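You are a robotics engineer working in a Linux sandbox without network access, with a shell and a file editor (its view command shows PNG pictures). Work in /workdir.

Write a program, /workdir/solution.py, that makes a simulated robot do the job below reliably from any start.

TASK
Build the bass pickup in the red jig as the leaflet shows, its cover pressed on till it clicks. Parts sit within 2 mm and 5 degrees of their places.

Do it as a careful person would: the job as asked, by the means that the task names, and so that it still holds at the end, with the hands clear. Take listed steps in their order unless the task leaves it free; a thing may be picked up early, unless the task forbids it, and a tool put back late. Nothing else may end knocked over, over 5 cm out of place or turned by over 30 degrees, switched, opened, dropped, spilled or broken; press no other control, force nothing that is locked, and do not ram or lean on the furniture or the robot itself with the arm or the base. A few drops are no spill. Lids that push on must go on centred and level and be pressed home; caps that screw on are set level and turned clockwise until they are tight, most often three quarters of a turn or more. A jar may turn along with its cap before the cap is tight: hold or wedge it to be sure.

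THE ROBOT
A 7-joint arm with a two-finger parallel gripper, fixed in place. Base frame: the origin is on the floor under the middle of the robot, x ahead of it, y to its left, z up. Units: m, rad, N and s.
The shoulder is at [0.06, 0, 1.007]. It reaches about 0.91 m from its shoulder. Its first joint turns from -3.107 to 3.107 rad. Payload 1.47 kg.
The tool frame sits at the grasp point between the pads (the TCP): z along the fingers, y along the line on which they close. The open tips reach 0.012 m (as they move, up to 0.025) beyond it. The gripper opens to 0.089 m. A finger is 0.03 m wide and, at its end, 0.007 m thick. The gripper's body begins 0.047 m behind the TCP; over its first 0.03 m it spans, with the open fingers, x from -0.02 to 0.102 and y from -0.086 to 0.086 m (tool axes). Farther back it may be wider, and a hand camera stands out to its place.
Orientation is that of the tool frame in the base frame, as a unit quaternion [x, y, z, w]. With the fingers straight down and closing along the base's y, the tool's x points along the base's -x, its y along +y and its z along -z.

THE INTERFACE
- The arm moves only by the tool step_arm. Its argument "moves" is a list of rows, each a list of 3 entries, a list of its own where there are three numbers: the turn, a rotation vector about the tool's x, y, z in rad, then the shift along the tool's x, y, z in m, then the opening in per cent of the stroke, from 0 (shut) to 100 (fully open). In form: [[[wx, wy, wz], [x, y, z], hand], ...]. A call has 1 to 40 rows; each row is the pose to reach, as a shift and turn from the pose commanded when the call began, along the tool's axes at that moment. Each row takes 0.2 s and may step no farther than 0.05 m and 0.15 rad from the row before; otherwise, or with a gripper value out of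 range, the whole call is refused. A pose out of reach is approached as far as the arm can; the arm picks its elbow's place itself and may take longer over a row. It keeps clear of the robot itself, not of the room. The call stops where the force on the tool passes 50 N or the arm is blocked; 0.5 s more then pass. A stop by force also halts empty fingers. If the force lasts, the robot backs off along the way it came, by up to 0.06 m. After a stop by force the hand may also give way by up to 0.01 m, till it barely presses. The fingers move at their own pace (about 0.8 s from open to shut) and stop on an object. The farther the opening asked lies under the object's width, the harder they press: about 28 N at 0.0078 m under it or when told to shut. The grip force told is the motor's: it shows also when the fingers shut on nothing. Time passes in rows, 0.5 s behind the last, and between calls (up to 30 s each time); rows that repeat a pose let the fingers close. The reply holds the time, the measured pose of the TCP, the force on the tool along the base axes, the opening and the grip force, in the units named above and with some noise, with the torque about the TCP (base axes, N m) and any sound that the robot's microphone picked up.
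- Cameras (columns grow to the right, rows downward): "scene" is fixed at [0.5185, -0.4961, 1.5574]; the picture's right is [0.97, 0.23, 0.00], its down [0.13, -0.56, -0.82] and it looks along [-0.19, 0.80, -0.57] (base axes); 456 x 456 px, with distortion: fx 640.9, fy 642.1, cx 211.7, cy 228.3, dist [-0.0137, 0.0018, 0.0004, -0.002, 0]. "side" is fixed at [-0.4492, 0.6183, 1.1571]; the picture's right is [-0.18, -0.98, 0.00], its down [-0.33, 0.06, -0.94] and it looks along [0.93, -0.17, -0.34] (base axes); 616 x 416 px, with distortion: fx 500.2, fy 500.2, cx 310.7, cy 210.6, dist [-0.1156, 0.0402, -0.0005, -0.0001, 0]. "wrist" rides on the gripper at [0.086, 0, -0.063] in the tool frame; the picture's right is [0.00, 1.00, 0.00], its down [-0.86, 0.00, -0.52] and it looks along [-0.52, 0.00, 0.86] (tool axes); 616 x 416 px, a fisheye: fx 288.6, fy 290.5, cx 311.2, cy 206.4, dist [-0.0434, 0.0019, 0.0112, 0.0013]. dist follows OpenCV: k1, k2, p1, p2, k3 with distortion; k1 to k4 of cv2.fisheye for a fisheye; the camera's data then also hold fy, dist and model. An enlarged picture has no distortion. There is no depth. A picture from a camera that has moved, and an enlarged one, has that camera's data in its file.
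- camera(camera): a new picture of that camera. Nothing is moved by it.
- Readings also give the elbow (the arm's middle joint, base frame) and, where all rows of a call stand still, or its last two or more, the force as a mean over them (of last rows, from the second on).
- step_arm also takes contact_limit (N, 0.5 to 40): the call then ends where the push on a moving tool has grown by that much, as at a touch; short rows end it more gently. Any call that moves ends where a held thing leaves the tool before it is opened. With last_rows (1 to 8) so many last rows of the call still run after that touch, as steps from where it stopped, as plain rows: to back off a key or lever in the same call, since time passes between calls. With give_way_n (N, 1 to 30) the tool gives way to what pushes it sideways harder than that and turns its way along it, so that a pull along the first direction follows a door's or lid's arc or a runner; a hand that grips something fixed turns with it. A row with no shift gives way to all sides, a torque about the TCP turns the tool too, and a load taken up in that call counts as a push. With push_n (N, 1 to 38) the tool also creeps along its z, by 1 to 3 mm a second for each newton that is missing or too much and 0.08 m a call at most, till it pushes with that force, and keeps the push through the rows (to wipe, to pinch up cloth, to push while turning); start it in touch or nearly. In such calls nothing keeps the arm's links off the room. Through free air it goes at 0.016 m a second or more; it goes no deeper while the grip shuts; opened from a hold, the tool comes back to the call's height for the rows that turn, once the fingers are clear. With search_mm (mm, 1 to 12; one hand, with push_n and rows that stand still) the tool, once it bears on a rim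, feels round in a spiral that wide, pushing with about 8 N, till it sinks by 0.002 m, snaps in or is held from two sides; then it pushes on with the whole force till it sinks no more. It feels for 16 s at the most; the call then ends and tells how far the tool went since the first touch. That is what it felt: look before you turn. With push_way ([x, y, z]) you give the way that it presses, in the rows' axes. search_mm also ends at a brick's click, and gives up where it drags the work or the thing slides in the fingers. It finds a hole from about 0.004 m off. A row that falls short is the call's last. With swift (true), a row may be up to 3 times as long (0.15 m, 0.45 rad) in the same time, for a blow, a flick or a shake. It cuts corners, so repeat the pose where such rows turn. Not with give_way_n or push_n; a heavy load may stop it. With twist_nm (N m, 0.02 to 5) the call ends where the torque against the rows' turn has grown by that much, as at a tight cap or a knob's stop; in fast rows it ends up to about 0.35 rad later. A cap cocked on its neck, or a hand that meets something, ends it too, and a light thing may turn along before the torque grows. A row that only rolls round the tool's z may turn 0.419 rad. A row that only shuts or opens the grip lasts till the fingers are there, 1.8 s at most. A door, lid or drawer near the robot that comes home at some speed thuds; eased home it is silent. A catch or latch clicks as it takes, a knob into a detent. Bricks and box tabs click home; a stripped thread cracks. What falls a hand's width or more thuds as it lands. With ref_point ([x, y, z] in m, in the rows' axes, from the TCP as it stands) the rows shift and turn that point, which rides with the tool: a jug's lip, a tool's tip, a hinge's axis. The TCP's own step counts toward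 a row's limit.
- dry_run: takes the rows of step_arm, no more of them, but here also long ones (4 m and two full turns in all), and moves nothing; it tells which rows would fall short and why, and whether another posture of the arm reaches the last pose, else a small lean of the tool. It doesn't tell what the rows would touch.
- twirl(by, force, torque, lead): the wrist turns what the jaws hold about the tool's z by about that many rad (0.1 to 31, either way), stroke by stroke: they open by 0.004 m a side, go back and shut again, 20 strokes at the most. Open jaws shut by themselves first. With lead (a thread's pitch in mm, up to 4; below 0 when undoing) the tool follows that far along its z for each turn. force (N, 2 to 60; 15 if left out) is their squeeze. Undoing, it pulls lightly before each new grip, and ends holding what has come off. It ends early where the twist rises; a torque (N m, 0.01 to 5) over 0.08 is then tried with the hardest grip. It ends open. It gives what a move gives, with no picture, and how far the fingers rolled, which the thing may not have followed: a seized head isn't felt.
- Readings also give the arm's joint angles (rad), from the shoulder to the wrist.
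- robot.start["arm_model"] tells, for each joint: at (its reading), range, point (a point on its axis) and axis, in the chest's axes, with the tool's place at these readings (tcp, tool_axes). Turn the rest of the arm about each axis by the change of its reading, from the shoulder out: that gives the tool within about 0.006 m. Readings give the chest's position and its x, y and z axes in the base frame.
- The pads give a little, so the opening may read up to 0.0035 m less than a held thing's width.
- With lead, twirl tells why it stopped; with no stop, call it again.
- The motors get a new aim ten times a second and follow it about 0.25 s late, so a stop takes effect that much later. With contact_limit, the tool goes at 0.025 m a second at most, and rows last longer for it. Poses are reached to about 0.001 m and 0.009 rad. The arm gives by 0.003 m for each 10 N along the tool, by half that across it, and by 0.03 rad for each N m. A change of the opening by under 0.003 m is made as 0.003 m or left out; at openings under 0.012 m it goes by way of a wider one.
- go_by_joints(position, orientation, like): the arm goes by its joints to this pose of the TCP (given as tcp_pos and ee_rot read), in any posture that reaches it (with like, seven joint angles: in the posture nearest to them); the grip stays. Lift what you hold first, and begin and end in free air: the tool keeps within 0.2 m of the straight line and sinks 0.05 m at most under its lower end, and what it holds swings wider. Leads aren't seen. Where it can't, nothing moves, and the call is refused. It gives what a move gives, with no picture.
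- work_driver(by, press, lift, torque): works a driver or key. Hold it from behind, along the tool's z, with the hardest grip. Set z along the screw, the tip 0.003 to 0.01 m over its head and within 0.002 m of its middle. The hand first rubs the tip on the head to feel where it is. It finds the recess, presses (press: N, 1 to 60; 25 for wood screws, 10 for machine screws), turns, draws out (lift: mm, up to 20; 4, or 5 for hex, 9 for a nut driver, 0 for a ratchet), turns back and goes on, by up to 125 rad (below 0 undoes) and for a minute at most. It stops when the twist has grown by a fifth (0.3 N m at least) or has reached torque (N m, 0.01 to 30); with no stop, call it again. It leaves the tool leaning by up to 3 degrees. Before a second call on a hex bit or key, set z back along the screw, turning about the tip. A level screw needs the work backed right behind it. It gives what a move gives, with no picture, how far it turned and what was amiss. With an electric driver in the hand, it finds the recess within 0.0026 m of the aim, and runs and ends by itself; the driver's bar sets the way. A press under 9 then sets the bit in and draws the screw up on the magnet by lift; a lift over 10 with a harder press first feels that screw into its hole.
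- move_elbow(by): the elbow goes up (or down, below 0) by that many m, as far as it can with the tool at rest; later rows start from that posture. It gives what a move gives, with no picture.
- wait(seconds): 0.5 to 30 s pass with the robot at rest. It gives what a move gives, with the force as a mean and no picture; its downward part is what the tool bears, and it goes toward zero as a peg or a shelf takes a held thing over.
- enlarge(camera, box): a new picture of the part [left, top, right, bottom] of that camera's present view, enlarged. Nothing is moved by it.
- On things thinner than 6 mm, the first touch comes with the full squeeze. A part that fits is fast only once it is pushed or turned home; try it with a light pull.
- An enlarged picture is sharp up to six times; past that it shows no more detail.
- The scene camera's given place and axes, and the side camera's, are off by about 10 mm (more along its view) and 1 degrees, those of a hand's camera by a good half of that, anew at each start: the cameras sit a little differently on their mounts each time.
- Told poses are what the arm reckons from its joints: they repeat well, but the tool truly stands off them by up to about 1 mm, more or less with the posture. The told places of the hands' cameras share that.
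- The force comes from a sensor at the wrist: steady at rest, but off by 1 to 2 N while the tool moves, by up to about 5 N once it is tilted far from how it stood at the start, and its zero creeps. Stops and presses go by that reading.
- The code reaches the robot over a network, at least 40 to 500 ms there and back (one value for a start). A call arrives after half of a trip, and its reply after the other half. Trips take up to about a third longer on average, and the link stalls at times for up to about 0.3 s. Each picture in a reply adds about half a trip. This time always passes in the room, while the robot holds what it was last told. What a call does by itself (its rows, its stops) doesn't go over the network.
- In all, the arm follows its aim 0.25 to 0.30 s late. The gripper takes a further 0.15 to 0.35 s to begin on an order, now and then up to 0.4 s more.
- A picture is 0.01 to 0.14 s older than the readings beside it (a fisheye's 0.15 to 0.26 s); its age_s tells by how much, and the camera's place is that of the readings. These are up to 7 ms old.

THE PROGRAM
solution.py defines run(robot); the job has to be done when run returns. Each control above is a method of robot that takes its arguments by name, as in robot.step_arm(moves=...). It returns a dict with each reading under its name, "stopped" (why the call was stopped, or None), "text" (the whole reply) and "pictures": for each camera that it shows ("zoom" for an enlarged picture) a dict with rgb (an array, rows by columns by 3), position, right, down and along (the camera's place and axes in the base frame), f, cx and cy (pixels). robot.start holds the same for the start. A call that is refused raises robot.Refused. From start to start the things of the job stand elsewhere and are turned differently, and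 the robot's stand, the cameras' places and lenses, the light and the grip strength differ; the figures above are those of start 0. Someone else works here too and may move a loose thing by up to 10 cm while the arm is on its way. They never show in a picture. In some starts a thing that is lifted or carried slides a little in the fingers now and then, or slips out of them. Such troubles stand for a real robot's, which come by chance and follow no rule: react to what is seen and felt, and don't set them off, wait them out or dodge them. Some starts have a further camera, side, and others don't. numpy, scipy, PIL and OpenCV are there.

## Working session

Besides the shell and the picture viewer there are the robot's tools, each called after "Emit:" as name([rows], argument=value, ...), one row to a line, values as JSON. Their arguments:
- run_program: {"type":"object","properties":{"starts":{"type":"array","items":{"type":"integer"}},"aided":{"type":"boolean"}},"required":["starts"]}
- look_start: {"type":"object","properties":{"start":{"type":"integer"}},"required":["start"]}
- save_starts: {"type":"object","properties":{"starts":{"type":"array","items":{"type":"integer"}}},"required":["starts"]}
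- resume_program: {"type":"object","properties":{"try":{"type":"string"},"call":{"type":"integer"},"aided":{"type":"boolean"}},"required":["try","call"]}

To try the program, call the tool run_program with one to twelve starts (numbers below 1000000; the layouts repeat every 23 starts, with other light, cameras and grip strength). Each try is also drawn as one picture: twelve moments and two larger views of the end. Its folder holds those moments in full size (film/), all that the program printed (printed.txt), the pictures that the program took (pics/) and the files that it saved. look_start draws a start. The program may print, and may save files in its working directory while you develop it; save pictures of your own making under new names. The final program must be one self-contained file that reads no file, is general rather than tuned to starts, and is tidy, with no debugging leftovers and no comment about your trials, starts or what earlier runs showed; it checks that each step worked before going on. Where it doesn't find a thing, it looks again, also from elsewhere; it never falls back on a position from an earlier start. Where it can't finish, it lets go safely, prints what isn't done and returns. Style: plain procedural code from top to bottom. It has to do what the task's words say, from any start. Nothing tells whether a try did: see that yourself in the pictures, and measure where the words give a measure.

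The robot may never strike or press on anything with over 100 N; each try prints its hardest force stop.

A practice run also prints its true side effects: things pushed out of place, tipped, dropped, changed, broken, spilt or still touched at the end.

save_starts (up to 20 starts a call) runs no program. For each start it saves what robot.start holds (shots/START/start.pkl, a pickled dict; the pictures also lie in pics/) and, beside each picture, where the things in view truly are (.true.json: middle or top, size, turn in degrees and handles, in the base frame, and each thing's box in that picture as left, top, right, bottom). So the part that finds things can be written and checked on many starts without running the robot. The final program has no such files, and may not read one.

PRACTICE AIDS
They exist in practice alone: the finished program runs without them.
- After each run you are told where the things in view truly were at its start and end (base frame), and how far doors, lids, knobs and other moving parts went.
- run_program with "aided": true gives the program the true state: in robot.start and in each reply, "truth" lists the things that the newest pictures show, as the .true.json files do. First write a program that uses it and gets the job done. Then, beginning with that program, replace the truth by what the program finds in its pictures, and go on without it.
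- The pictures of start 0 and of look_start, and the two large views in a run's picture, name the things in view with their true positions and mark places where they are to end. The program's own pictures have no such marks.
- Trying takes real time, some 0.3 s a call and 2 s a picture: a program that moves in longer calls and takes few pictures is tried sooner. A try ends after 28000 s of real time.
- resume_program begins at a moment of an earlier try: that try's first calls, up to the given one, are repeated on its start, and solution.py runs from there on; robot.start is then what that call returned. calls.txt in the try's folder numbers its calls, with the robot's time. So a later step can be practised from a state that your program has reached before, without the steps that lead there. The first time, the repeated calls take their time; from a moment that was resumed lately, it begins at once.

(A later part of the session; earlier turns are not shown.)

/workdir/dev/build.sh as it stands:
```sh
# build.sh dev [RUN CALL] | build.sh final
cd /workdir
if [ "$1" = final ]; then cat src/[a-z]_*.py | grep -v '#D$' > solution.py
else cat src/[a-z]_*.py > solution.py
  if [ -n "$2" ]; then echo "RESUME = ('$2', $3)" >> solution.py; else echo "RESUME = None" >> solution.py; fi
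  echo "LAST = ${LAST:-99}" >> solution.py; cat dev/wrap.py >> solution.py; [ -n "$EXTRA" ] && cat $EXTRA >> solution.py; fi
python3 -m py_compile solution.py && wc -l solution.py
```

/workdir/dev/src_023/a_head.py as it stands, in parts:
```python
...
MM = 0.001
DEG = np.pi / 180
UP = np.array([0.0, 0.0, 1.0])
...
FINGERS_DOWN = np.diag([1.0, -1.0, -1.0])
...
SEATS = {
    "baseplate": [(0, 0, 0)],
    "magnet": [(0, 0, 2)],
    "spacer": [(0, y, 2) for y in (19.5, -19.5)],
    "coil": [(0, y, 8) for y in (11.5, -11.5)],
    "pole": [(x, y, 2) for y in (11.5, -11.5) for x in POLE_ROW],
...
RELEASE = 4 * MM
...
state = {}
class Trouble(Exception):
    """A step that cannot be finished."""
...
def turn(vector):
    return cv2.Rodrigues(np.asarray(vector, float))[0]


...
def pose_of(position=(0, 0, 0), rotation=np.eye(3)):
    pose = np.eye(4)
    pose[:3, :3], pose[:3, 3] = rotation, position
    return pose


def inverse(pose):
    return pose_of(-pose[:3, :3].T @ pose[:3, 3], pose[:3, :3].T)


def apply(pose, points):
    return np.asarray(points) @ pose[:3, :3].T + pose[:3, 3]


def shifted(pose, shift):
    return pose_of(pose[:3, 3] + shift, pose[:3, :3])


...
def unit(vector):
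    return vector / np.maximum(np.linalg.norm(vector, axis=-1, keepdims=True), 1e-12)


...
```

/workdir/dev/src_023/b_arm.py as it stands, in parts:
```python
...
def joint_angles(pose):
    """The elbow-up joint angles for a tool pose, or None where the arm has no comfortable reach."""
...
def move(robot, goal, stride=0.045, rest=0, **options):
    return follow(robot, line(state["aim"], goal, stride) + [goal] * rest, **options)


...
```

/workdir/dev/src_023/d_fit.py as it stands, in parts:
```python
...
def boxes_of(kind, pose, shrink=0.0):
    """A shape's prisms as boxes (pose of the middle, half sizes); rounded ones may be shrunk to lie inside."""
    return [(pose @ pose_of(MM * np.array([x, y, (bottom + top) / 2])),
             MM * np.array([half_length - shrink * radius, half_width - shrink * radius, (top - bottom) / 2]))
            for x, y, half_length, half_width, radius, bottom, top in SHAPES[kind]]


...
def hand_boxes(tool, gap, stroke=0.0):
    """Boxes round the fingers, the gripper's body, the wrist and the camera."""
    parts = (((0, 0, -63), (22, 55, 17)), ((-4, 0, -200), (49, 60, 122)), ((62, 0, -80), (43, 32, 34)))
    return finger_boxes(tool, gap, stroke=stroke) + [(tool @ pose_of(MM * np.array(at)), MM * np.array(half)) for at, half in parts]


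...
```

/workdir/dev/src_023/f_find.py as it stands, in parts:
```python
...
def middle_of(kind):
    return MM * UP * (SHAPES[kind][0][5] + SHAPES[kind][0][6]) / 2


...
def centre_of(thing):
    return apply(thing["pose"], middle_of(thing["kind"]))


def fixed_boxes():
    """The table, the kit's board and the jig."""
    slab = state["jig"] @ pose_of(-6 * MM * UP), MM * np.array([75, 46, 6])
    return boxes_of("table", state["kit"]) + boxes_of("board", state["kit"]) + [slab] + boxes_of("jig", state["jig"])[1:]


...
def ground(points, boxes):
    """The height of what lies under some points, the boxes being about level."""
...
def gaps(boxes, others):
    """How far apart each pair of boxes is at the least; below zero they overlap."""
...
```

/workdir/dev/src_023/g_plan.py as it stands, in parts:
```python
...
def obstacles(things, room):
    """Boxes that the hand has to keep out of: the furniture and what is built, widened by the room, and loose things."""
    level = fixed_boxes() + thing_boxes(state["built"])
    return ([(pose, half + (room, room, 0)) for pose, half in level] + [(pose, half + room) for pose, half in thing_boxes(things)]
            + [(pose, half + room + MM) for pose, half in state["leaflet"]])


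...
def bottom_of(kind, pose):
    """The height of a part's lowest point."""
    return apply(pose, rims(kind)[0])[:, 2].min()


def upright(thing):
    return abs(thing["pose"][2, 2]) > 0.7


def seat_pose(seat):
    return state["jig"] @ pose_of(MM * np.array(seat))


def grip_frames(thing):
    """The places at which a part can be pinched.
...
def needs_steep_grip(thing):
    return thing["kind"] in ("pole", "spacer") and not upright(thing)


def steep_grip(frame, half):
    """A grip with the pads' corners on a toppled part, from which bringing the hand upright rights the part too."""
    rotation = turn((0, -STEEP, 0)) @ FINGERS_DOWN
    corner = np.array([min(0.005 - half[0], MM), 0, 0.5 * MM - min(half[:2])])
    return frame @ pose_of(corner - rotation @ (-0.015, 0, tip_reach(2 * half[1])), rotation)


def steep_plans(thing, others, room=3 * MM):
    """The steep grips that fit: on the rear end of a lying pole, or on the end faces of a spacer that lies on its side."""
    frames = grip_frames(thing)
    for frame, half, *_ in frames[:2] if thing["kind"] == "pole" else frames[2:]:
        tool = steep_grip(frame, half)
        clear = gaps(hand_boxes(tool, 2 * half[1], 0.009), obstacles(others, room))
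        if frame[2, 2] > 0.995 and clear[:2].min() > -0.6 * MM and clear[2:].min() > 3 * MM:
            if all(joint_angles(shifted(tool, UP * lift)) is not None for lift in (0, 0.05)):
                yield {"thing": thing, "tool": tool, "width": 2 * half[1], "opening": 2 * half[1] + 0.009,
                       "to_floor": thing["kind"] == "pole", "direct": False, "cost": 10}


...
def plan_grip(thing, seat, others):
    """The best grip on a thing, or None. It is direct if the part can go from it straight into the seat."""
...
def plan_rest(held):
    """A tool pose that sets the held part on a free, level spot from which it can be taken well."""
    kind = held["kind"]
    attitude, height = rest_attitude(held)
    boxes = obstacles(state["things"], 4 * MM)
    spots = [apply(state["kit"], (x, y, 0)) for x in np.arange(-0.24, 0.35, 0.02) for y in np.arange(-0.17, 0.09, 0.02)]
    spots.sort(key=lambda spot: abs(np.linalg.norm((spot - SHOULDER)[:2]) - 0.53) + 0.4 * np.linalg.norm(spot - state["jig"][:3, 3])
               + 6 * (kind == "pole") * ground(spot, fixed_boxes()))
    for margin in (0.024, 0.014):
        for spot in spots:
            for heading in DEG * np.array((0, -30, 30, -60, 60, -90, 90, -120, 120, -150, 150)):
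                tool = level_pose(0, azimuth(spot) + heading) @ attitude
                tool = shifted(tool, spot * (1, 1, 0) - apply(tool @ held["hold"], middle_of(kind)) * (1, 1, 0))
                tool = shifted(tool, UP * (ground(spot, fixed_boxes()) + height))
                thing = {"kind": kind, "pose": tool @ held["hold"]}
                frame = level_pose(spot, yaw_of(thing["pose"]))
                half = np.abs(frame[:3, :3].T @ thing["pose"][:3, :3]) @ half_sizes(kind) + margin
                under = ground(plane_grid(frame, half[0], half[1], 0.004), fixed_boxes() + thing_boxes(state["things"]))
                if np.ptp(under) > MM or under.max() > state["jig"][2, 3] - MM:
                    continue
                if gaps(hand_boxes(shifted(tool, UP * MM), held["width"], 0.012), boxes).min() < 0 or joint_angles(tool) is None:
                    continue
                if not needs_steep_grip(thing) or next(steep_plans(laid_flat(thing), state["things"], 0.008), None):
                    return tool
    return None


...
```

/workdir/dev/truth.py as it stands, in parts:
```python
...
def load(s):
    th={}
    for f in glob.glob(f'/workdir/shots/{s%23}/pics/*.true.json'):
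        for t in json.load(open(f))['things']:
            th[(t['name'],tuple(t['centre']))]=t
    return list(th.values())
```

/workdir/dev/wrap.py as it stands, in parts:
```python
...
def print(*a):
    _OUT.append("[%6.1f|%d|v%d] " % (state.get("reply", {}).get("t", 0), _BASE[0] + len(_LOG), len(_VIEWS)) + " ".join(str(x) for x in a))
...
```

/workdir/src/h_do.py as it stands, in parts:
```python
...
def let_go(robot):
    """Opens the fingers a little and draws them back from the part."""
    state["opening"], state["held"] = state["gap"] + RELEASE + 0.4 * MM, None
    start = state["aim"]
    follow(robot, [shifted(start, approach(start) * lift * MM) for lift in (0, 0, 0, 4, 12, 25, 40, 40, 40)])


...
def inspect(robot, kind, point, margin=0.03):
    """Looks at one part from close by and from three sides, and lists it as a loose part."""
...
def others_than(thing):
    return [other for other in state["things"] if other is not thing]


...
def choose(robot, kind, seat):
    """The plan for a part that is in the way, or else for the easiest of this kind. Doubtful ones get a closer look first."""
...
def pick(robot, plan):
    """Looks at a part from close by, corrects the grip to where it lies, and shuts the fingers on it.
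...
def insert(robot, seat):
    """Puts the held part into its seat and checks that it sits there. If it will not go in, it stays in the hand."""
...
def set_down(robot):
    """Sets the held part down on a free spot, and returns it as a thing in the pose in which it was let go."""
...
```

```bash
cd /workdir; python3 - <<'EOF'
def sub(path, old, new, count=1):
    s=open(path).read()
    assert s.count(old)==count, (path, old, s.count(old))
    open(path,'w').write(s.replace(old,new))
G='src/g_plan.py'
sub(G,'''    boxes = obstacles(state["things"], 4 * MM)
    spots''','''    boxes = obstacles(state["things"], 8 * MM)
    spots''')
sub(G,'''held["width"], 0.012), boxes)''','''held["width"], RELEASE), boxes)''')
EOF
cat > dev/k9.py <<'EOF'
# plan_grip + plan_rest for parts put in odd postures at free places, on the layouts of a finished run
import sys,time; sys.path.insert(0,'/workdir/dev')
from lib import *
for run in sys.argv[1:]:
    d=pickle.load(open('/workdir/runs/%s/log.pkl'%run,'rb'))
    snap=[s for c,s in sorted(d['snaps'].items()) if len(s['built'])==1][0]
    state.clear(); state.update(snap); state['rims']={}
    rng=np.random.default_rng(1)
    for kind,roll in (('magnet',90),('magnet',60),('coil',90),('coil',50),('spacer',90),('pole',90),('cover',25),('baseplate',25)):
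        for trial in range(2):
            for _ in range(500):
                p=apply(state['kit'],(rng.uniform(-.2,.25),rng.uniform(-.15,.09),0)); R=turn(UP*rng.uniform(0,6.28))@turn((roll*DEG,0,0))
                pose=pose_of(p-R@middle_of(kind),R); pose=shifted(pose,UP*(ground(p,fixed_boxes())-bottom_of(kind,pose)))
                t={'kind':kind,'pose':pose}
                if gaps(boxes_of(kind,shifted(pose,UP*0.004))[:1],obstacles(state['things'],0.004)).min()>0: break
            t0=time.time(); plan=plan_grip(t,seat_pose(SEATS[kind][0]),state['things']); t1=time.time()
            if not plan: print(run,kind,roll,'NO GRIP %.0fs'%(t1-t0)); continue
            held={'kind':kind,'hold':inverse(plan['tool'])@pose,'width':plan['width']}
            tool=plan_rest(held)
            print(run,kind,roll,plan.get('info'),plan['direct'],'rest',None if tool is None else ((tool@held['hold'])[2,:3].round(2),'fall %.1f'%((bottom_of(kind,tool@held['hold'])-ground(apply(tool@held['hold'],middle_of(kind)),fixed_boxes()))/MM)),'%.0fs %.0fs'%(t1-t0,time.time()-t1),flush=True)
EOF
(python3 dev/k9.py 023_start145 > /tmp/k1.txt 2>&1 & python3 dev/k9.py 023_start142 > /tmp/k2.txt 2>&1; wait); cat /tmp/k1.txt /tmp/k2.txt | cut -c10-
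```

```text
145 magnet 90 [ 71.9 -13.    0.    0.    4.8   3. ] False rest (array([-0.  ,  0.82,  0.57]), 'fall -0.0') 0s 5s
145 magnet 90 [ 71.9 -14.7   0.    0.    4.8   5.5] False rest (array([-0.  ,  0.97,  0.26]), 'fall 0.0') 0s 5s
145 magnet 60 [71.9  0.   0.   0.   4.3  5.5] False rest (array([0.  , 0.82, 0.57]), 'fall 0.5') 0s 5s
145 magnet 60 [71.9  0.   0.   0.   4.3  5.5] False rest (array([-0.  ,  0.82, -0.57]), 'fall 0.5') 0s 5s
145 coil 90 [12.5  0.   0.   0.   7.   5.5] False rest (array([-0.  ,  0.64,  0.77]), 'fall 0.0') 0s 8s
145 coil 90 [12.5  0.   0.   0.   7.   5.5] False rest (array([-0.  ,  0.64,  0.77]), 'fall 0.0') 0s 6s
145 coil 50 [12.5 20.   0.   0.   7.   5.5] False rest (array([ 0.  ,  0.64, -0.77]), 'fall 0.0') 0s 7s
145 coil 50 [ 12.5 -28.    0.    0.    7.    5.5] False rest (array([-0.  ,  0.64, -0.77]), 'fall 0.0') 0s 7s
145 spacer 90 [ 71.9 -13.    0.    0.    2.9   4. ] False rest (array([0., 1., 0.]), 'fall 0.0') 1s 5s
145 spacer 90 None False rest (array([ 0.  ,  0.38, -0.92]), 'fall 1.2') 0s 2s
145 pole 90 [9.4 0.  0.  0.  4.2 5.5] False rest (array([-0.,  1.,  0.]), 'fall 0.0') 0s 3s
145 pole 90 None False rest (array([-0.,  0., -1.]), 'fall -0.0') 0s 1s
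145 cover 25 [53.   0.   0.   0.  13.   5.5] True rest (array([0., 0., 1.]), 'fall 0.0') 0s 7s
145 cover 25 [53.   0.   0.   0.  13.   5.5] True rest (array([0., 0., 1.]), 'fall 0.0') 0s 9s
145 baseplate 25 [ 53.6 -44.   -6.    0.    1.3   5.5] True rest (array([-0.,  0.,  1.]), 'fall 0.0') 22s 7s
145 baseplate 25 [26.4  0.   0.   0.   8.5  5.5] False rest (array([-0., -0.,  1.]), 'fall 0.0') 26s 7s
142 magnet 90 [71.9  0.   0.   0.   4.8  5.5] False rest (array([-0.  ,  0.82,  0.57]), 'fall 0.9') 0s 1s
142 magnet 90 [71.9  0.   0.   0.   4.8  5.5] False rest (array([-0.  ,  0.82,  0.57]), 'fall 0.9') 0s 1s
142 magnet 60 [71.9  0.   0.   0.   4.3  5.5] False rest (array([-0.  ,  0.82, -0.57]), 'fall 0.5') 0s 1s
142 magnet 60 [71.9  7.   0.   0.   4.8  5.5] False rest (array([0.  , 0.64, 0.77]), 'fall 0.0') 0s 2s
142 coil 90 [12.5  0.   0.   0.   7.   5.5] False rest (array([-0.  ,  0.64,  0.77]), 'fall 0.0') 0s 2s
142 coil 90 [12.5  0.   0.   0.   7.   5.5] False rest (array([-0.  ,  0.64,  0.77]), 'fall 0.0') 0s 3s
142 coil 50 [ 12.5 -28.    6.    0.    3.    3. ] False rest (array([0.07, 0.64, 0.77]), 'fall 0.0') 1s 2s
142 coil 50 [12.5  0.   0.   0.   7.   5.5] False rest (array([-0.  ,  0.64, -0.77]), 'fall 0.0') 0s 1s
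142 spacer 90 [ 71.9 -13.    0.    0.    4.3   4. ] False rest (array([0., 1., 0.]), 'fall 0.0') 0s 1s
142 spacer 90 None False rest (array([ 0.  ,  0.38, -0.92]), 'fall 1.2') 0s 1s
142 pole 90 [ 9.4 -4.   0.   0.   4.2  5.5] False rest (array([0., 1., 0.]), 'fall 0.0') 0s 0s
142 pole 90 [21.7 -4.   0.   0.   6.5  5.5] False rest (array([ 0.,  1., -0.]), 'fall 0.0') 0s 0s
142 cover 25 [53.   0.   0.   0.  13.   5.5] True rest (array([-0.,  0.,  1.]), 'fall 0.0') 0s 3s
142 cover 25 [53.   0.   0.   0.  13.   5.5] True rest (array([ 0., -0.,  1.]), 'fall 0.0') 0s 4s
142 baseplate 25 [26.4  0.   0.   0.   8.5  5.5] False rest (array([0., 0., 1.]), 'fall 0.0') 24s 4s
142 baseplate 25 [26.4  0.   0.   0.   8.5  5.5] False rest (array([0., 0., 1.]), 'fall 0.0') 27s 4s
```

```bash
cd /workdir; python3 - <<'EOF'
def sub(path, old, new, count=1):
    s=open(path).read()
    assert s.count(old)==count, (path, old, s.count(old))
    open(path,'w').write(s.replace(old,new))
G='src/g_plan.py'
sub(G,'''thing["kind"] in ("pole", "spacer") and not upright(thing)''','''thing["kind"] in ("pole", "spacer", "magnet") and not upright(thing)''')
sub(G,'''or on the end faces of a spacer that lies on its side."""''','''or on the end faces of a bar that lies on its side."""''')
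EOF
sed -i "s/for kind,roll in (.*):/for kind,roll in (('magnet',90),('magnet',90),('magnet',60)):/" dev/k9.py
(python3 dev/k9.py 023_start145 > /tmp/k1.txt 2>&1 & python3 dev/k9.py 023_start142 > /tmp/k2.txt 2>&1; wait); cat /tmp/k1.txt /tmp/k2.txt | cut -c10-; LAST=2 bash dev/build.sh dev 023_start145 92
```

```text
145 magnet 90 [ 71.9 -13.    0.    0.    4.8   3. ] False rest (array([-0.  ,  0.82,  0.57]), 'fall -0.0') 0s 5s
145 magnet 90 [ 71.9 -14.7   0.    0.    4.8   5.5] False rest (array([-0.  ,  0.97,  0.26]), 'fall 0.0') 0s 5s
145 magnet 90 None False rest (array([-0.  ,  0.34,  0.94]), 'fall 1.5') 0s 4s
145 magnet 90 [ 71.9 -10.    0.    0.    4.8   4. ] False rest (array([0.  , 0.94, 0.34]), 'fall 0.6') 0s 4s
145 magnet 60 [71.9  0.   0.   0.   4.3  5.5] False rest (array([-0.  ,  0.82, -0.57]), 'fall 0.5') 0s 4s
145 magnet 60 [ 71.9 -14.7   0.    0.    4.8   5.5] False rest (array([-0.  ,  0.97, -0.26]), 'fall 0.0') 0s 4s
142 magnet 90 [71.9  0.   0.   0.   4.8  5.5] False rest (array([-0.  ,  0.82,  0.57]), 'fall 0.9') 0s 1s
142 magnet 90 None False rest (array([ 0.  ,  0.34, -0.94]), 'fall 1.5') 0s 1s
142 magnet 90 None False rest (array([-0.  ,  0.34,  0.94]), 'fall 1.5') 0s 2s
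142 magnet 90 [71.9  0.   0.   0.   4.8  5.5] False rest (array([-0.  ,  0.82,  0.57]), 'fall 0.9') 0s 1s
142 magnet 60 [71.9 -7.   0.   0.   4.8  5.5] False rest (array([-0.  ,  0.82,  0.57]), 'fall 0.0') 0s 1s
142 magnet 60 [ 71.9 -13.    6.    0.    4.8   5.5] False rest (array([-0.  ,  0.75,  0.66]), 'fall 0.0') 0s 2s
1748 solution.py
```

Emit:
resume_program(try="023_start145", call=92)

```text
start 145: the program ran to its end; ended at 280 s after 37 calls; force stops 0; side effects: none; picture: runs/024_start145/film.png
truly, at the start (base frame, m): brass baseplate middle [0.389, 0.349, 0.759], turned -174.0 degrees; bar magnet middle [0.639, 0.222, 0.743], turned 90.0 degrees; wooden spacer middle [0.491, 0.31, 0.758], turned -90.0 degrees; wound coil middle [0.537, -0.045, 0.754], turned -90.0 degrees; wooden spacer middle [0.604, 0.34, 0.751], turned 177.0 degrees; wound coil middle [0.595, -0.045, 0.754], turned -90.0 degrees; steel pole piece middle [0.606, 0.063, 0.759], turned -149.0 degrees; steel pole piece middle [0.387, 0.05, 0.745], turned -91.0 degrees; steel pole piece middle [0.473, -0.194, 0.751], turned -2.0 degrees; steel pole piece middle [0.492, -0.106, 0.759], turned 74.0 degrees; steel pole piece middle [0.463, 0.008, 0.759], turned -90.0 degrees; steel pole piece middle [0.401, 0.018, 0.759], turned 44.0 degrees; steel pole piece middle [0.571, -0.155, 0.751], turned 91.0 degrees; steel pole piece middle [0.564, -0.184, 0.751], turned -35.0 degrees; white pickup cover middle [0.566, 0.393, 0.757], turned 175.0 degrees; red pickup jig middle [0.515, 0.13, 0.755], turned -90.0 degrees
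truly, at the end (base frame, m): brass baseplate middle [0.515, 0.13, 0.768], turned 90.0 degrees; bar magnet middle [0.514, 0.129, 0.765], turned 90.0 degrees; wooden spacer middle [0.491, 0.31, 0.758], turned -90.0 degrees; wound coil middle [0.537, -0.045, 0.754], turned -90.0 degrees; wooden spacer middle [0.604, 0.34, 0.751], turned 177.0 degrees; wound coil middle [0.595, -0.045, 0.754], turned -90.0 degrees; steel pole piece middle [0.606, 0.063, 0.759], turned -149.0 degrees; steel pole piece middle [0.387, 0.05, 0.745], turned -91.0 degrees; steel pole piece middle [0.473, -0.194, 0.751], turned -2.0 degrees; steel pole piece middle [0.492, -0.106, 0.759], turned 74.0 degrees; steel pole piece middle [0.463, 0.008, 0.759], turned -90.0 degrees; steel pole piece middle [0.401, 0.018, 0.759], turned 44.0 degrees; steel pole piece middle [0.571, -0.155, 0.751], turned 91.0 degrees; steel pole piece middle [0.564, -0.184, 0.751], turned -35.0 degrees; white pickup cover middle [0.566, 0.393, 0.757], turned 175.0 degrees; red pickup jig middle [0.515, 0.13, 0.755], turned -90.0 degrees
[ 277.1|127|v11] Stopped, as LAST. Not done: spacer, coil, pole, cover, pressing the cover on.
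```

```bash
cd /workdir; cat runs/024_start145/dev.txt | grep -v "  pole \[" | cut -c1-170 | sed -n 5,40p; python3 dev/sum.py -q '023_*' | cut -c1-200 | head -80
```

```text
[ 215.6|110|v8]    coil [174.6  22.3  -5.9] up 1.00 merit 0.83
[ 215.6|110|v8]    magnet [119.4   4.2  -9.4] up 1.00 merit 0.91
[ 215.6|110|v8]    spacer [-209.7   89.1   -8.7] up 1.00 merit 0.86
[ 215.6|110|v8]    spacer [-180.   -23.7   -2. ] up 1.00 merit 0.83
[ 247.5|113|v9] pick magnet [12.3 20.   6.   0.   4.8  5.5] cost 2.1 floor 0.4 support 0.88 match 0.99 moved [ 0.5 -0.7  0.1] [-0.1 -0.  -0.1]
[ 252.6|115|v9]   closed: short 0.3 gap 12.9 of 12.3 force [-0.6, 0.1, -0.3] 27.6
[ 256.8|118|v10]   hold support 0.80 shift [ 0.2  0.3 -0.5] [ 0.   0.8 -0.5]
[ 256.8|118|v10]   jig support 0.87 [0.2 0.7 0.2] 0.0
[ 256.8|118|v10]   base baseplate support 0.80 [ 0.4 -0.5  0.1] -0.1
[ 257.9|119|v10]   over [0.2 0.1 6.1] lift 0.0
[ 259.4|120|v10]   down [0.1 0.3 4.1] [-0.1, 0.0, 0.0] True
[ 267.3|121|v10]   search [-0.2 -0.8  0.8] [0.5, 0.7, 0.3] t 7.9 stopped in row 3: it sank and bears agai
[ 269.9|123|v11]   jig support 0.84 [ 0.1 -0.1  0.3] -0.1
[ 269.9|123|v11]   base baseplate support 0.72 [ 0.3 -0.2  0.1] 0.2
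[ 269.9|123|v11]   seated support 0.95 match 0.99 side 0.5 z 0.9..2.9
[ 276.3|126|v11]   touch 0.1
[ 277.1|127|v11] === snapshot call 127 built 2
[ 277.1|127|v11] Stopped, as LAST. Not done: spacer, coil, pole, cover, pressing the cover on.
[ 279.5|129|v11] real 198 cpu 28 views 11
## 023_start139
OK@22
89/v24 spacer [71.9 10 6 0 4.3 5.5] s0.23 ! the spacer is no longer where it was seen.; @89
107/v33 spacer [5.6 0 40 0 4.3 5.5] s0.95 cl0.9 INJECT drop spacer row 13 of 18; travel stopped chest axes: [[1.0, 0.0, 0.0], [0.0, 1.0, 0.0], [0.0, 0.0, 1.0]]; ! the spacer is not in the fingers.; @1
141/v47 spacer [5.6 0 -6 0 4.3 5.5] s0.91 rolled 0.0059; cl-0.1 set down spacer [-100 -149.6 -14.2] up [-0 1 0] dz 3.0 [-0.1, -0.3, 0.3]; inspected spacer [-99 -149.9 -16.8] up [0 -0 1] merit 0.75 off
164/v52 spacer None s0.91 cl0.5 set down spacer [-60.1 -89.8 -6.9] up [-0 0.36 -0.93] dz 0.3 [-0.1, -0.6, 1.1]; inspected spacer [-60.2 -89.1 -8.9] up [-0 0 1] merit 0.92 off [0.4 0.6 -2]; @177
199/v60 coil [22 0 0 0 7 5.5] s0.93 cl-0.0 L0.0 d8.5 S1.1(7.5s) seat 0.94/0.96 0.6 0.6..0.9 OK@209 inspected coil [279.8 17.1 -8.1] up [0.1 0.01 0.99] merit 0.88 off [-0.1 0.1 0.2];
217/v66 coil [22 0 0 0 4.6 5.5] s0.90 cl-0.6 INJECT jig 0.054 6.1 7; JIG 0.31 [4.3 4.1 0.3] -3.1 ! the jig is no longer where it was.; @222 JIG 0.27 [0 0.7 0.1] 1.2 INJECT drop coil row 10 of 15; trav
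263/v82 pole [9.4 0 0 0 8 5.5] s0.87 cl-0.1 INJECT drop pole row 11 of 14; travel stopped chest axes: [[1.0, 0.0, 0.0], [0.0, 1.0, 0.0], [0.0, 0.0, 1.0]]; ! the pole is not in the fingers.; @267 inspe
291/v94 pole [9.4 13 0 0 3.4 3] s0.81 cl-0.4 set down pole [-120.1 -169.8 -15] up [-1 0 -0] dz 0.3 [0.0, -0.1, 0.9]; inspected pole [-120.2 -169.8 -15.8] up [-1 0 -0.01] merit 0.84 off [-0 0 -0.8]; @3
330/v105 pole [9.4 0 0 0 8 5.5] s0.82 cl-0.5 INJECT drop pole row 3 of 8; travel stopped chest axes: [[1.0, 0.0, 0.0], [0.0, 1.0, 0.0], [0.0, 0.0, 1.0]]; ! the pole is not in the fingers.; @334
386/v123 pole [9.4 0 0 0 8 5.5] s0.86 cl0.4 L9.0 d8.6 seat 0.89/0.99 0.2 0.4..0.4 OK@395 inspected pole [-120.1 -170.2 -15.4] up [-1 0 0.01] merit 0.83 off [0.7 -0.3 -0];
403/v129 pole None s0.72 cl-0.4 set down pole [-100.2 -150.1 -8.6] up [0 -0.01 -1] dz 0.5 [-0.2, 1.4, -0.1]; inspected pole [-100.2 -151.7 -8.8] up [-0 0 1] merit 0.86 off [-1.2 -1.1 -0.2]; @416
418/v134 pole [9.4 0 0 0 8 5.5] s0.85 cl-0.4 L9.5 d19.8 S7.3(6.2s) seat 0.93/0.99 0.2 0.0..0.0 OK@428 inspected pole [99.2 44.7 -7.1] up [-1 0 0] merit 0.81 off [0.3 -0.5 0.5];
436/v140 pole [21.7 -10 0 0 6.5 5.5] s0.83 cl0.2 set down pole [-79.8 -150 -14.6] up [-1 -0 0.01] dz 0.7 [-0.1, 0.2, 1.3]; inspected pole [-78.6 -150.3 -15.5] up [-1 -0 0] merit 0.85 off [0.6 -1 -0.9]
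454/v145 pole None s0.82 cl-0.3 set down pole [-100.8 -149.8 -8.5] up [-0 0 -1] dz 0.7 [0.1, 1.7, 0.3]; inspected pole [-100.6 -151.4 -9.1] up [0 -0 1] merit 0.83 off [-1.1 -1.2 -0.6]; @467
482/v153 cover [53 0 32 0 13 5.5] s0.95 cl-0.0 INJECT drop cover row 3 of 10; travel stopped chest axes: [[1.0, 0.0, 0.0], [0.0, 1.0, 0.0], [0.0, 0.0, 1.0]]; ! the cover is not in the fingers.; @486 i
514/v165 cover [53 0 24 0 13 5.5] s0.91 cl0.0 L0.0 d2.1 seat 0.84/0.99 0.6 1.4..1.9 OK@523 T1.8 press 20 1.0 [-2.2, -7.0, 19.7] []; press 28 0.3 [-3.5, -11.2, 27.7] ['heard: snap']; T0.6 The pickup is
## 023_start142
OK@22
89/v24 spacer [5.6 -8 24 0 3.9 4] s0.96 cl-0.1 INJECT drop spacer row 14 of 20; travel stopped chest axes: [[1.0, 0.0, 0.0], [0.0, 1.0, 0.0], [0.0, 0.0, 1.0]]; ! the spacer is not in the fingers.; @93
117/v36 spacer [5.6 0 0 0 3.9 5.5] s0.97 cl0.2 set down spacer [-99.8 -149.5 -16.5] up [0.01 -0 1] dz 0.4 [0.3, -0.2, 0.8]; inspected spacer [-99.9 -149.9 -17.2] up [-0 -0 1] merit 0.89 off [-0.3 -0.2
140/v41 spacer [5.6 0 0 0 4.3 5.5] s0.08 ! the spacer is no longer where it was seen.; @140
180/v55 coil [22 0 0 0 7 5.5] s0.93 cl-0.4 INJECT jig 0.011 2.2 14; JIG 0.25 [1.6 -2.6 0] -3.0 ! the jig is no longer where it was.; @185 JIG 0.34 [0.4 -0.9 -0] -3.6 set down coil [-120.2 -169.8 -12.4
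235/v73 coil [22 0 0 0 4.6 5.5] s0.93 cl0.6 travel stopped stopped in row 5: the held thing left the tool; ! the coil is not in the fingers.; @238
267/v85 pole [9.4 0 0 0 8 5.5] s0.88 cl0.5 INJECT drop pole row 5 of 9; travel stopped chest axes: [[1.0, 0.0, 0.0], [0.0, 1.0, 0.0], [0.0, 0.0, 1.0]]; ! the pole is not in the fingers.; @271 inspecte
295/v97 pole None s0.66 cl0.1 set down pole [-99.7 -150.6 -8.8] up [-0 -0 -1] dz 0.3 [0.6, -0.4, 0.3]; inspected pole [-99.8 -151.9 -9] up [-0 0 1] merit 0.86 off [-1 -0.9 -0.2]; @308
379/v120 pole [9.4 0 0 0 8 5.5] s0.88 cl-0.5 L9.5 d18.1 S7.4(18.9s) seat 0.94/1.00 0.5 -0.3..-0.3 OK@389 inspected pole [82.9 -131.2 -15.1] up [-1 0 0.01] merit 0.89 off [-0.3 -0.2 0.3];
397/v126 pole [9.4 -7 0 0 4.2 5.5] s0.91 cl0.1 set down pole [-119.5 -169.9 -14.5] up [-1 -0 0] dz 0.6 [0.5, 0.3, 0.6]; inspected pole [-119.3 -170.3 -15.4] up [-1 0 0.01] merit 0.87 off [-0.2 -0.5 -1
412/v131 pole None s0.82 cl-0.1 set down pole [-100 -149.9 -8.6] up [-0 0 -1] dz 0.6 [0.4, -0.4, 0.4]; inspected pole [-100 -151.1 -8.6] up [0 0 1] merit 0.86 off [-0.9 -0.8 -0.1]; @425
439/v139 cover [53 0 32 0 13 5.5] s0.90 cl-0.4 INJECT drop cover row 8 of 10; travel stopped chest axes: [[1.0, 0.0, 0.0], [0.0, 1.0, 0.0], [0.0, 0.0, 1.0]]; ! the cover is not in the fingers.; @443 i
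472/v151 cover [53 8 0 0 11 5.5] s0.82 cl0.1 L0.0 d1.5 seat 0.81/1.00 0.1 1.5..1.8 OK@481 T1.8 press 20 1.0 [-2.3, -6.6, 19.7] []; press 28 0.4 [-3.7, -12.0, 27.9] ['heard: snap']; T0.7 The pickup is 
## 023_start145
OK@24 inspected baseplate [-217.5 -124.7 -7.5] up [0.12 -0.17 0.98] merit 0.80 off [0.2 -0 0.1];
48/v19 baseplate [53.6 -13 0 0 2.8 5.5] s0.77 cl-0.2 L0.5 d3 S0.2(7.1s) seat 0.72/0.92 0.6 0.1..0.4 T0.3 OK@63 inspected magnet [-92 123.9 -17.4] up [0 -0 1] merit 0.89 off [-0.7 -0.3 -0.7];
71/v25 magnet [71.9 14.7 32 0 4.3 4] s0.79 cl-0.4 set down magnet [319.9 10.9 -17.7] up [0 -0 1] dz -0.4 [-0.3, 0.1, 0.9]; inspected magnet [319.6 10.9 -17.4] up [-0 -0 1] merit 0.94 off [0 0.2 0.4]; 
88/v30 magnet [12.3 0 0 0 4.8 5.5] s0.88 cl0.1 INJECT drop magnet row 8 of 14; travel stopped chest axes: [[1.0, 0.0, 0.0], [0.0, 1.0, 0.0], [0.0, 0.0, 1.0]]; ! the magnet is not in the fingers.; @92 
118/v42 magnet [6 -13 0 0 4.8 5.5] s0.92 cl-0.2 Stopped, as there is no free spot for the magnet Not done: magnet, spacer, coil, pole, cover, pressing the cov; | 291.7s real 612 cpu 103 views 42
## 023_start148
OK@24 inspected baseplate [-188.1 -122.1 -6.7] up [0.19 0.06 0.98] merit 0.82 off [0 -0.1 0.1];
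69/v22 magnet [12.3 0 0 0 4.8 5.5] s0.93 cl-0.1 INJECT drop magnet row 5 of 9; travel stopped chest axes: [[1.0, 0.0, 0.0], [0.0, 1.0, 0.0], [0.0, 0.0, 1.0]]; ! the magnet is not in the fingers.; @73
151/v43 coil [22 0 0 0 4.6 5.5] s0.91 cl-0.4 INJECT drop coil row 4 of 10; travel stopped chest axes: [[1.0, 0.0, 0.0], [0.0, 1.0, 0.0], [0.0, 0.0, 1.0]]; ! the coil is not in the fingers.; @155 inspe
180/v55 coil [22 0 18 0 6.2 5.5] s0.86 cl-0.3 set down coil [159.7 10.5 -4.7] up [0 0 1] dz 1.0 [0.0, -0.1, -0.2]; inspected coil [160.4 9.8 -5.1] up [0 0.01 1] merit 0.91 off [-0 -1 -0.3]; @193 T0.6
201/v60 coil [22 0 0 0 4.6 5.5] s0.91 cl-0.0 INJECT jig 0.037 1.0 -11; JIG 0.16 [-9.3 -3.2 -0] -0.2 ! the jig is no longer where it was.; @206 JIG 0.21 [5 -6.4 0.1] 1.3 set down coil [160.1 10 -4.7] u
321/v98 pole [9.4 0 0 0 8 5.5] s0.90 cl-0.4 L9.0 d18.9 S6.9(4.2s) seat 0.92/1.00 0.1 0.6..0.6 OK@331 inspected pole [-18.1 126.7 -11.6] up [-0.94 -0 0.35] merit 0.73 off [0 -0.1 0.7];
339/v104 pole [9.4 10 24 0 4.2 4] s0.83 cl-0.3 set down pole [-99.9 -149.2 -13.8] up [-1 -0 -0] dz 1.4 [-0.1, 0.0, 0.0]; inspected pole [-99.2 -148.7 -14.9] up [-1 -0 0] merit 0.83 off [0.8 -0.1 -1.1]
356/v109 pole None s0.78 cl-0.7 set down pole [-100.6 -150.7 -8.1] up [0 0 -1] dz 1.0 [-0.2, -0.2, 0.3]; inspected pole [-99.9 -151.9 -8.6] up [0 0 1] merit 0.82 off [-0.4 -1.4 -0.5]; @369
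384/v117 cover [53 0 18 0 13 5.5] s0.90 cl-0.5 L0.0 d1.7 seat 0.88/1.00 1.3 1.4..1.6 OK@393 T1.7 press 20 0.3 [-2.8, -9.4, 19.4] ['heard: snap']; T0.8 The pickup is built and its cover is pressed home
## 023_start151
OK@24 inspected baseplate [-177.4 -108.6 -3.9] up [-0.08 -0.38 0.92] merit 0.78 off [0.2 -0.3 0.2];
84/v25 spacer [5.6 0 0 0 3.6 4] s0.95 cl0.5 L0.0 d2.8 S-0.3(9.8s) seat 0.87/0.94 0.4 0.3..0.8 T0.3 OK@98 inspected spacer [-161.2 -24.4 -2.9] up [-0.19 -0 0.98] merit 0.82 off [0.5 -0.4 -0.2];
106/v31 spacer [5.6 0 6 0 4.3 5.5] s0.95 cl0.2 L0.0 d3.2 S1.1(12.7s) seat 0.32/0.41 0.6 -1.7..-1.4 inspected spacer [-5.6 -17.5 7.1] up [0.05 -0 1] merit 0.77 off [-2.5 5.4 2.1]; @122
124/v37 spacer [5.6 4 -6 0 2.5 5.5] s0.94 cl0.2 INJECT drop spacer row 19 of 22; travel stopped chest axes: [[1.0, 0.0, 0.0], [0.0, 1.0, 0.0], [0.0, 0.0, 1.0]]; ! the spacer is not in the fingers.; @1
150/v47 spacer [5.6 0 0 0 4.3 5.5] s0.95 rolled 0.0061; cl-0.0 set down spacer [-219.5 -169.6 -16.3] up [-0 1 -0] dz 0.9 [0.5, 0.2, -0.1]; inspected spacer [-219 -169.4 -17.7] up [0 0 1] merit 0.71 of
168/v52 spacer None s0.84 cl0.2 HOLD 0.74 shift [3 -0 -2.1] [-0.1 7.4 -0] set down spacer [-119.4 -49 -5.4] up [0 0.58 -0.81] dz 2.4 [0.1, 0.1, 0.0]; inspected spacer [-120.2 -49.7 -9.4] up [0 -0 1] m
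202/v60 coil [22 0 0 0 7 5.5] s0.90 cl0.5 INJECT drop coil row 9 of 14; travel stopped chest axes: [[1.0, 0.0, 0.0], [0.0, 1.0, 0.0], [0.0, 0.0, 1.0]]; ! the coil is not in the fingers.; @206 JIG 0.69
225/v69 coil [22 -20 0 0 7 5.5] s0.91 cl-0.4 set down coil [-219.2 -170 -13.3] up [0 -0 1] dz 0.4 [0.3, -0.2, 0.0]; inspected coil [-218.9 -170 -14.4] up [-0 0 1] merit 0.84 off [0.2 -0.2 -1.1]; @238 
286/v83 pole [9.4 0 0 0 8 5.5] s0.90 cl-0.1 INJECT drop pole row 5 of 8; travel stopped chest axes: [[1.0, 0.0, 0.0], [0.0, 1.0, 0.0], [0.0, 0.0, 1.0]]; ! the pole is not in the fingers.; @290
356/v104 pole [9.4 0 0 0 8 5.5] s0.87 cl-0.3 L9.5 d19.3 S7(5.0s) seat 0.89/1.00 0.3 -0.3..-0.3 OK@366 inspected pole [128.7 127.3 -15.4] up [-1 0 -0] merit 0.87 off [0.6 -0.1 0]; inspected pole [-21.2
380/v113 pole [9.4 13 32 0 4.2 4] s0.81 cl0.5 HOLD 0.86 shift [1.7 0.1 -1.5] [0.3 1.1 -0] set down pole [-99.7 -70.8 -5.4] up [-1 0 0] dz 0.7 [-0.3, -0.1, -0.6]; inspected pole [-99.7 -71.7 -7.7] up [
395/v118 pole None s0.72 cl0.4 INJECT drop pole row 11 of 17; travel stopped chest axes: [[1.0, 0.0, 0.0], [0.0, 1.0, 0.0], [0.0, 0.0, 1.0]]; ! the pole is not in the fingers.; @399
417/v127 pole [9.4 0 0 0 8 5.5] s0.81 cl-0.2 HOLD 0.71 shift [-0.8 -0.5 0.2] [-0 3.9 -0] L7.5 d8 seat 0.89/1.00 0.2 -0.3..-0.3 OK@426 inspected pole [-21.6 141.8 -14.7] up [-1 -0 0] merit 0.72 off [0.
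434/v133 pole [21.7 10 0 0 4.1 3] s0.60 cl0.0 HOLD 0.89 shift [1.7 0.1 -0.1] [-0.2 -0.1 0.4] set down pole [-99.9 -69.8 -6.8] up [-1 0 -0] dz 0.6 [0.4, 0.1, 0.1]; inspected pole [-98.3 -69.7 -7.8] up 
450/v138 pole None s0.70 cl-0.5 set down pole [-100.4 -70 -0.6] up [-0 0 -1] dz 0.5 [0.3, -0.2, 0.4]; inspected pole [-98.8 -70.2 -0.9] up [-0 0 1] merit 0.79 off [1 -1.3 -0.3]; @463
478/v146 cover [53 0 0 0 13 5.5] s0.90 cl-0.5 INJECT jig 0.052 5.5 -6; INJECT drop cover row 5 of 11; travel stopped chest axes: [[1.0, 0.0, 0.0], [0.0, 1.0, 0.0], [0.0, 0.0, 1.0]]; ! the cover is not
507/v158 cover [53 0 6 0 13 5.5] s0.70 cl0.2 L0.0 d3.2 seat 0.85/1.00 0.8 1.6..1.9 OK@516 T1.3 press 20 -0.1 [-3.7, -9.2, 19.7] ['heard: snap']; T0.1 The pickup is built and its cover is pressed home.
## 023_start154
OK@22 inspected baseplate [-212.4 -93.4 -5] up [-0.12 -0.06 0.99] merit 0.71 off [0.2 -0.9 -0.8];
112/v30 coil [22 0 0 0 7 5.5] s0.92 cl-0.8 L0.0 d8.1 S0.4(18.6s) seat 0.93/0.98 0.4 0.5..0.7 OK@122 inspected coil [266.6 69.9 -8.6] up [-0.07 0.22 0.97] merit 0.88 off [0.2 -0.4 -0.2];
131/v36 coil [22 0 0 0 4.6 5.5] s0.91 cl-0.5 INJECT jig 0.018 0.2 -8; JIG 0.29 [5 -2 0.1] 5.7 ! the jig is no longer where it was.; @136 JIG 0.33 [4.3 -2.3 -0] 3.3 set down coil [-80.4 -170.3 -12.6] u
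238/v69 pole [9.4 0 0 0 8 5.5] s0.87 cl-0.9 INJECT drop pole row 5 of 9; travel stopped chest axes: [[1.0, 0.0, 0.0], [0.0, 1.0, 0.0], [0.0, 0.0, 1.0]]; ! the pole is not in the fingers.; @242
260/v78 pole [9.4 0 0 0 8 5.5] s0.76 cl0.1 INJECT drop pole row 5 of 10; travel stopped chest axes: [[1.0, 0.0, 0.0], [0.0, 1.0, 0.0], [0.0, 0.0, 1.0]]; ! the pole is not in the fingers.; @264
299/v92 pole [9.4 0 0 0 8 5.5] s0.88 cl-0.9 L10.5 d19.2 S7.7(4.4s) seat 0.91/1.00 0.2 0.2..0.2 OK@309 inspected pole [4.1 -181 -15.5] up [-1 0 0] merit 0.76 off [0.3 0.5 0.3];
317/v98 pole None s0.71 cl-0.4 set down pole [-60.1 -150.5 -8.6] up [0 -0 -1] dz 0.5 [-0.3, -0.4, 0.2]; inspected pole [-59.8 -151.8 -9.3] up [0 0 1] merit 0.85 off [-0.7 -1.1 -0.6]; @330
345/v106 cover [53 0 32 0 13 5.5] s0.96 cl-0.1 L0.0 d2.9 seat 0.88/1.00 0.4 1.3..1.4 OK@354 T1.6 press 20 0.1 [-1.1, -10.6, 20.6] ['heard: snap']; T0.3 The pickup is built and its cover is pressed hom
## 023_start157
OK@24 inspected baseplate [-220.8 -116 -7.7] up [-0 -0.41 0.91] merit 0.83 off [0 -0.2 0.7];
202/v55 pole [9.4 0 0 0 8 5.5] s0.89 cl-0.3 INJECT jig 0.069 0.5 -12; JIG 0.05 [3.9 -6.4 0] -0.0 ! the jig is no longer where it was.; @207 JIG 0.12 [-5.7 -6.3 0] -4.0 INJECT drop pole row 17 of 19; t
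247/v71 pole [9.4 0 0 0 8 5.5] s0.86 cl0.0 L9.0 d19.6 S6.8(5.1s) seat 0.92/1.00 0.2 0.2..0.2 OK@257 inspected cover [-257.1 90.4 -2.1] up [-0.13 0.03 0.99] merit 0.84 off [0.4 0.5 -0.7];
267/v77 cover [53 0 6 0 13 5.5] s0.70 cl-0.1 INJECT drop cover row 5 of 12; travel stopped chest axes: [[1.0, 0.0, 0.0], [0.0, 1.0, 0.0], [0.0, 0.0, 1.0]]; ! the cover is not in the fingers.; @271 ins
```

```bash
cd /workdir; cat > dev/edge.py <<'EOF'

# ---- practice only: first stands the magnet on its edge
_place_next = place_next
_DONE = []
def place_next(robot, kind):
    if kind == "magnet" and not _DONE:
        _DONE.append(1)
        plan = choose(robot, kind, None); pick(robot, plan); left = set_down(robot); thing = inspect(robot, kind, centre_of(left))
        for frame, half, *_ in grip_frames(thing)[2:]:
            tool = steep_grip(frame, np.array([0.003, half[1], 0.003]))
            if all(joint_angles(shifted(tool, UP * l)) is not None for l in (0, 0.05)) and gaps(hand_boxes(tool, 0.072, 0.009), obstacles(others_than(thing), 0.003))[2:].min() > 0.002: break
        else: raise Trouble("no steep")
        pick(robot, {"thing": thing, "tool": tool, "width": 2 * half[1], "opening": 2 * half[1] + 0.009, "to_floor": False, "direct": False, "cost": 0})
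        global rest_attitude, needs_steep_grip
        keep, keep2 = rest_attitude, needs_steep_grip
        def rest_attitude(held):
            axis = held["hold"][:3, 1]; axis = -axis if axis[2] > 0 else axis
            tool = pose_of(rotation=FINGERS_DOWN @ turn(unit(np.cross(axis, -UP)) * np.arccos(-axis[2])))
            return tool, -bottom_of(kind, tool @ held["hold"])
        needs_steep_grip = lambda thing: False
        set_down(robot); rest_attitude, needs_steep_grip = keep, keep2
        state["stale"] = 1; print("INJECT edge")
    _place_next(robot, kind)
EOF
grep -h "built 1$" runs/023_start148/dev.txt runs/023_start154/dev.txt runs/023_start157/dev.txt | head; EXTRA=dev/edge.py LAST=2 bash dev/build.sh dev
```

```text
[ 141.5|65|v21] === snapshot call 65 built 1
[ 157.8|73|v22] --- again 73 built 1
[ 124.1|61|v20] === snapshot call 61 built 1
[ 118.8|62|v21] === snapshot call 62 built 1
1771 solution.py
```

Emit:
run_program(starts=[148,157])

```text
start 148: the program ran to its end; ended at 225 s after 89 calls; force stops 0; side effects: none; picture: runs/025_start148/film.png
truly, at the start (base frame, m): brass baseplate middle [0.017, 0.608, 0.76], turned -150.0 degrees; bar magnet middle [0.115, 0.694, 0.758], turned -45.0 degrees; wooden spacer middle [0.208, 0.447, 0.751], turned 154.0 degrees; wound coil middle [0.376, 0.454, 0.754], turned -45.0 degrees; wooden spacer middle [0.066, 0.748, 0.751], turned -155.0 degrees; wound coil middle [0.417, 0.495, 0.754], turned -45.0 degrees; steel pole piece middle [0.314, 0.665, 0.748], turned -121.0 degrees; steel pole piece middle [0.408, 0.545, 0.759], turned 58.0 degrees; steel pole piece middle [0.397, 0.328, 0.751], turned 147.0 degrees; steel pole piece middle [0.493, 0.355, 0.751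], turned 138.0 degrees; steel pole piece middle [0.272, 0.458, 0.759], turned 64.0 degrees; steel pole piece middle [0.385, 0.573, 0.759], turned 163.0 degrees; steel pole piece middle [0.443, 0.412, 0.759], turned 163.0 degrees; steel pole piece middle [0.311, 0.269, 0.751], turned -33.0 degrees; white pickup cover middle [0.171, 0.751, 0.759], turned -45.0 degrees; short valve middle [0.69, 0.253, 0.786], turned -45.0 degrees
truly, at the end (base frame, m): brass baseplate middle [0.237, 0.562, 0.768], turned 135.0 degrees; bar magnet middle [0.032, 0.528, 0.743], turned -28.0 degrees; wooden spacer middle [0.208, 0.447, 0.751], turned 154.0 degrees; wound coil middle [0.376, 0.454, 0.754], turned -45.0 degrees; wooden spacer middle [0.066, 0.748, 0.751], turned -155.0 degrees; wound coil middle [0.417, 0.495, 0.754], turned -45.0 degrees; steel pole piece middle [0.314, 0.665, 0.748], turned -121.0 degrees; steel pole piece middle [0.408, 0.545, 0.759], turned 58.0 degrees; steel pole piece middle [0.397, 0.328, 0.751], turned 147.0 degrees; steel pole piece middle [0.493, 0.355, 0.751], turned 138.0 degrees; steel pole piece middle [0.272, 0.458, 0.759], turned 64.0 degrees; steel pole piece middle [0.385, 0.573, 0.759], turned 163.0 degrees; steel pole piece middle [0.443, 0.412, 0.759], turned 163.0 degrees; steel pole piece middle [0.311, 0.269, 0.751], turned -33.0 degrees; white pickup cover middle [0.171, 0.751, 0.759], turned -45.0 degrees; red pickup jig middle [0.237, 0.562, 0.755], turned -45.0 degrees
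[ 187.5|85|v27] Stopped, as there is no free spot for the magnet. Not done: magnet, spacer, coil, pole, cover, pressing the cover on.

start 157: the program ran to its end; ended at 153 s after 79 calls; force stops 0; side effects: none; picture: runs/025_start157/film.png
truly, at the start (base frame, m): brass baseplate middle [0.396, 0.401, 0.759], turned 83.0 degrees; bar magnet middle [0.522, 0.36, 0.758], turned -90.0 degrees; wooden spacer middle [0.491, 0.36, 0.758], turned -90.0 degrees; wound coil middle [0.523, -0.011, 0.754], turned 66.0 degrees; wooden spacer middle [0.463, 0.433, 0.751], turned -105.0 degrees; wound coil middle [0.388, -0.105, 0.746], turned 179.0 degrees; steel pole piece middle [0.448, 0.095, 0.759], turned 109.0 degrees; steel pole piece middle [0.418, 0.093, 0.759], turned -43.0 degrees; steel pole piece middle [0.31, -0.078, 0.751], turned -31.0 degrees; steel pole piece middle [0.578, -0.025, 0.759], turned 52.0 degrees; steel pole piece middle [0.586, 0.113, 0.759], turned -90.0 degrees; steel pole piece middle [0.625, 0.109, 0.759], turned -115.0 degrees; steel pole piece middle [0.617, -0.046, 0.759], turned 116.0 degrees; steel pole piece middle [0.572, -0.062, 0.759], turned 160.0 degrees; white pickup cover middle [0.603, 0.437, 0.758], turned 99.0 degrees; red pickup jig middle [0.515, 0.18, 0.755], turned -90.0 degrees
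truly, at the end (base frame, m): brass baseplate middle [0.515, 0.18, 0.768], turned 90.0 degrees; bar magnet middle [0.565, 0.301, 0.751], turned 1.0 degrees; wooden spacer middle [0.491, 0.36, 0.758], turned -90.0 degrees; wound coil middle [0.523, -0.011, 0.754], turned 66.0 degrees; wooden spacer middle [0.463, 0.433, 0.751], turned -105.0 degrees; wound coil middle [0.388, -0.105, 0.746], turned 179.0 degrees; steel pole piece middle [0.448, 0.095, 0.759], turned 109.0 degrees; steel pole piece middle [0.418, 0.093, 0.759], turned -43.0 degrees; steel pole piece middle [0.31, -0.078, 0.751], turned -31.0 degrees; steel pole piece middle [0.578, -0.025, 0.759], turned 52.0 degrees; steel pole piece middle [0.586, 0.113, 0.759], turned -90.0 degrees; steel pole piece middle [0.625, 0.109, 0.759], turned -115.0 degrees; steel pole piece middle [0.617, -0.046, 0.759], turned 116.0 degrees; steel pole piece middle [0.572, -0.062, 0.759], turned 160.0 degrees; white pickup cover middle [0.603, 0.438, 0.758], turned 99.0 degrees; bass pickup leaflet middle [0.755, 0.18, 0.873], turned -90.0 degrees
[ 149.1|77|v26] Stopped, as no steep. Not done: magnet, spacer, coil, pole, cover, pressing the cover on.
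```

```bash
cd /workdir; python3 - <<'EOF'
s=open('dev/edge.py').read()
a=s.index('        global rest_attitude'); b=s.index('        state["stale"] = 1')
s=s[:a]+'''        up = shifted(state["aim"], UP * 0.03); move(robot, up)
        move(robot, up @ pose_of(rotation=turn((0, -82 * DEG, 0))) if (up @ pose_of(rotation=turn((0, -82 * DEG, 0))))[2, 2] < -0.8 else up @ pose_of(rotation=turn((0, 82 * DEG, 0))))
        move(robot, shifted(state["aim"], -UP * 0.05), 0.002, contact_limit=2); let_go(robot)
'''+s[b:]
open('dev/edge.py','w').write(s)
EOF
N=$(grep -h "snapshot call.*built 1$" runs/025_start148/dev.txt | sed 's/.*call \([0-9]*\).*/\1/'); echo $N; EXTRA=dev/edge.py LAST=2 bash dev/build.sh dev 025_start148 $N
```

```text
64
1766 solution.py
```

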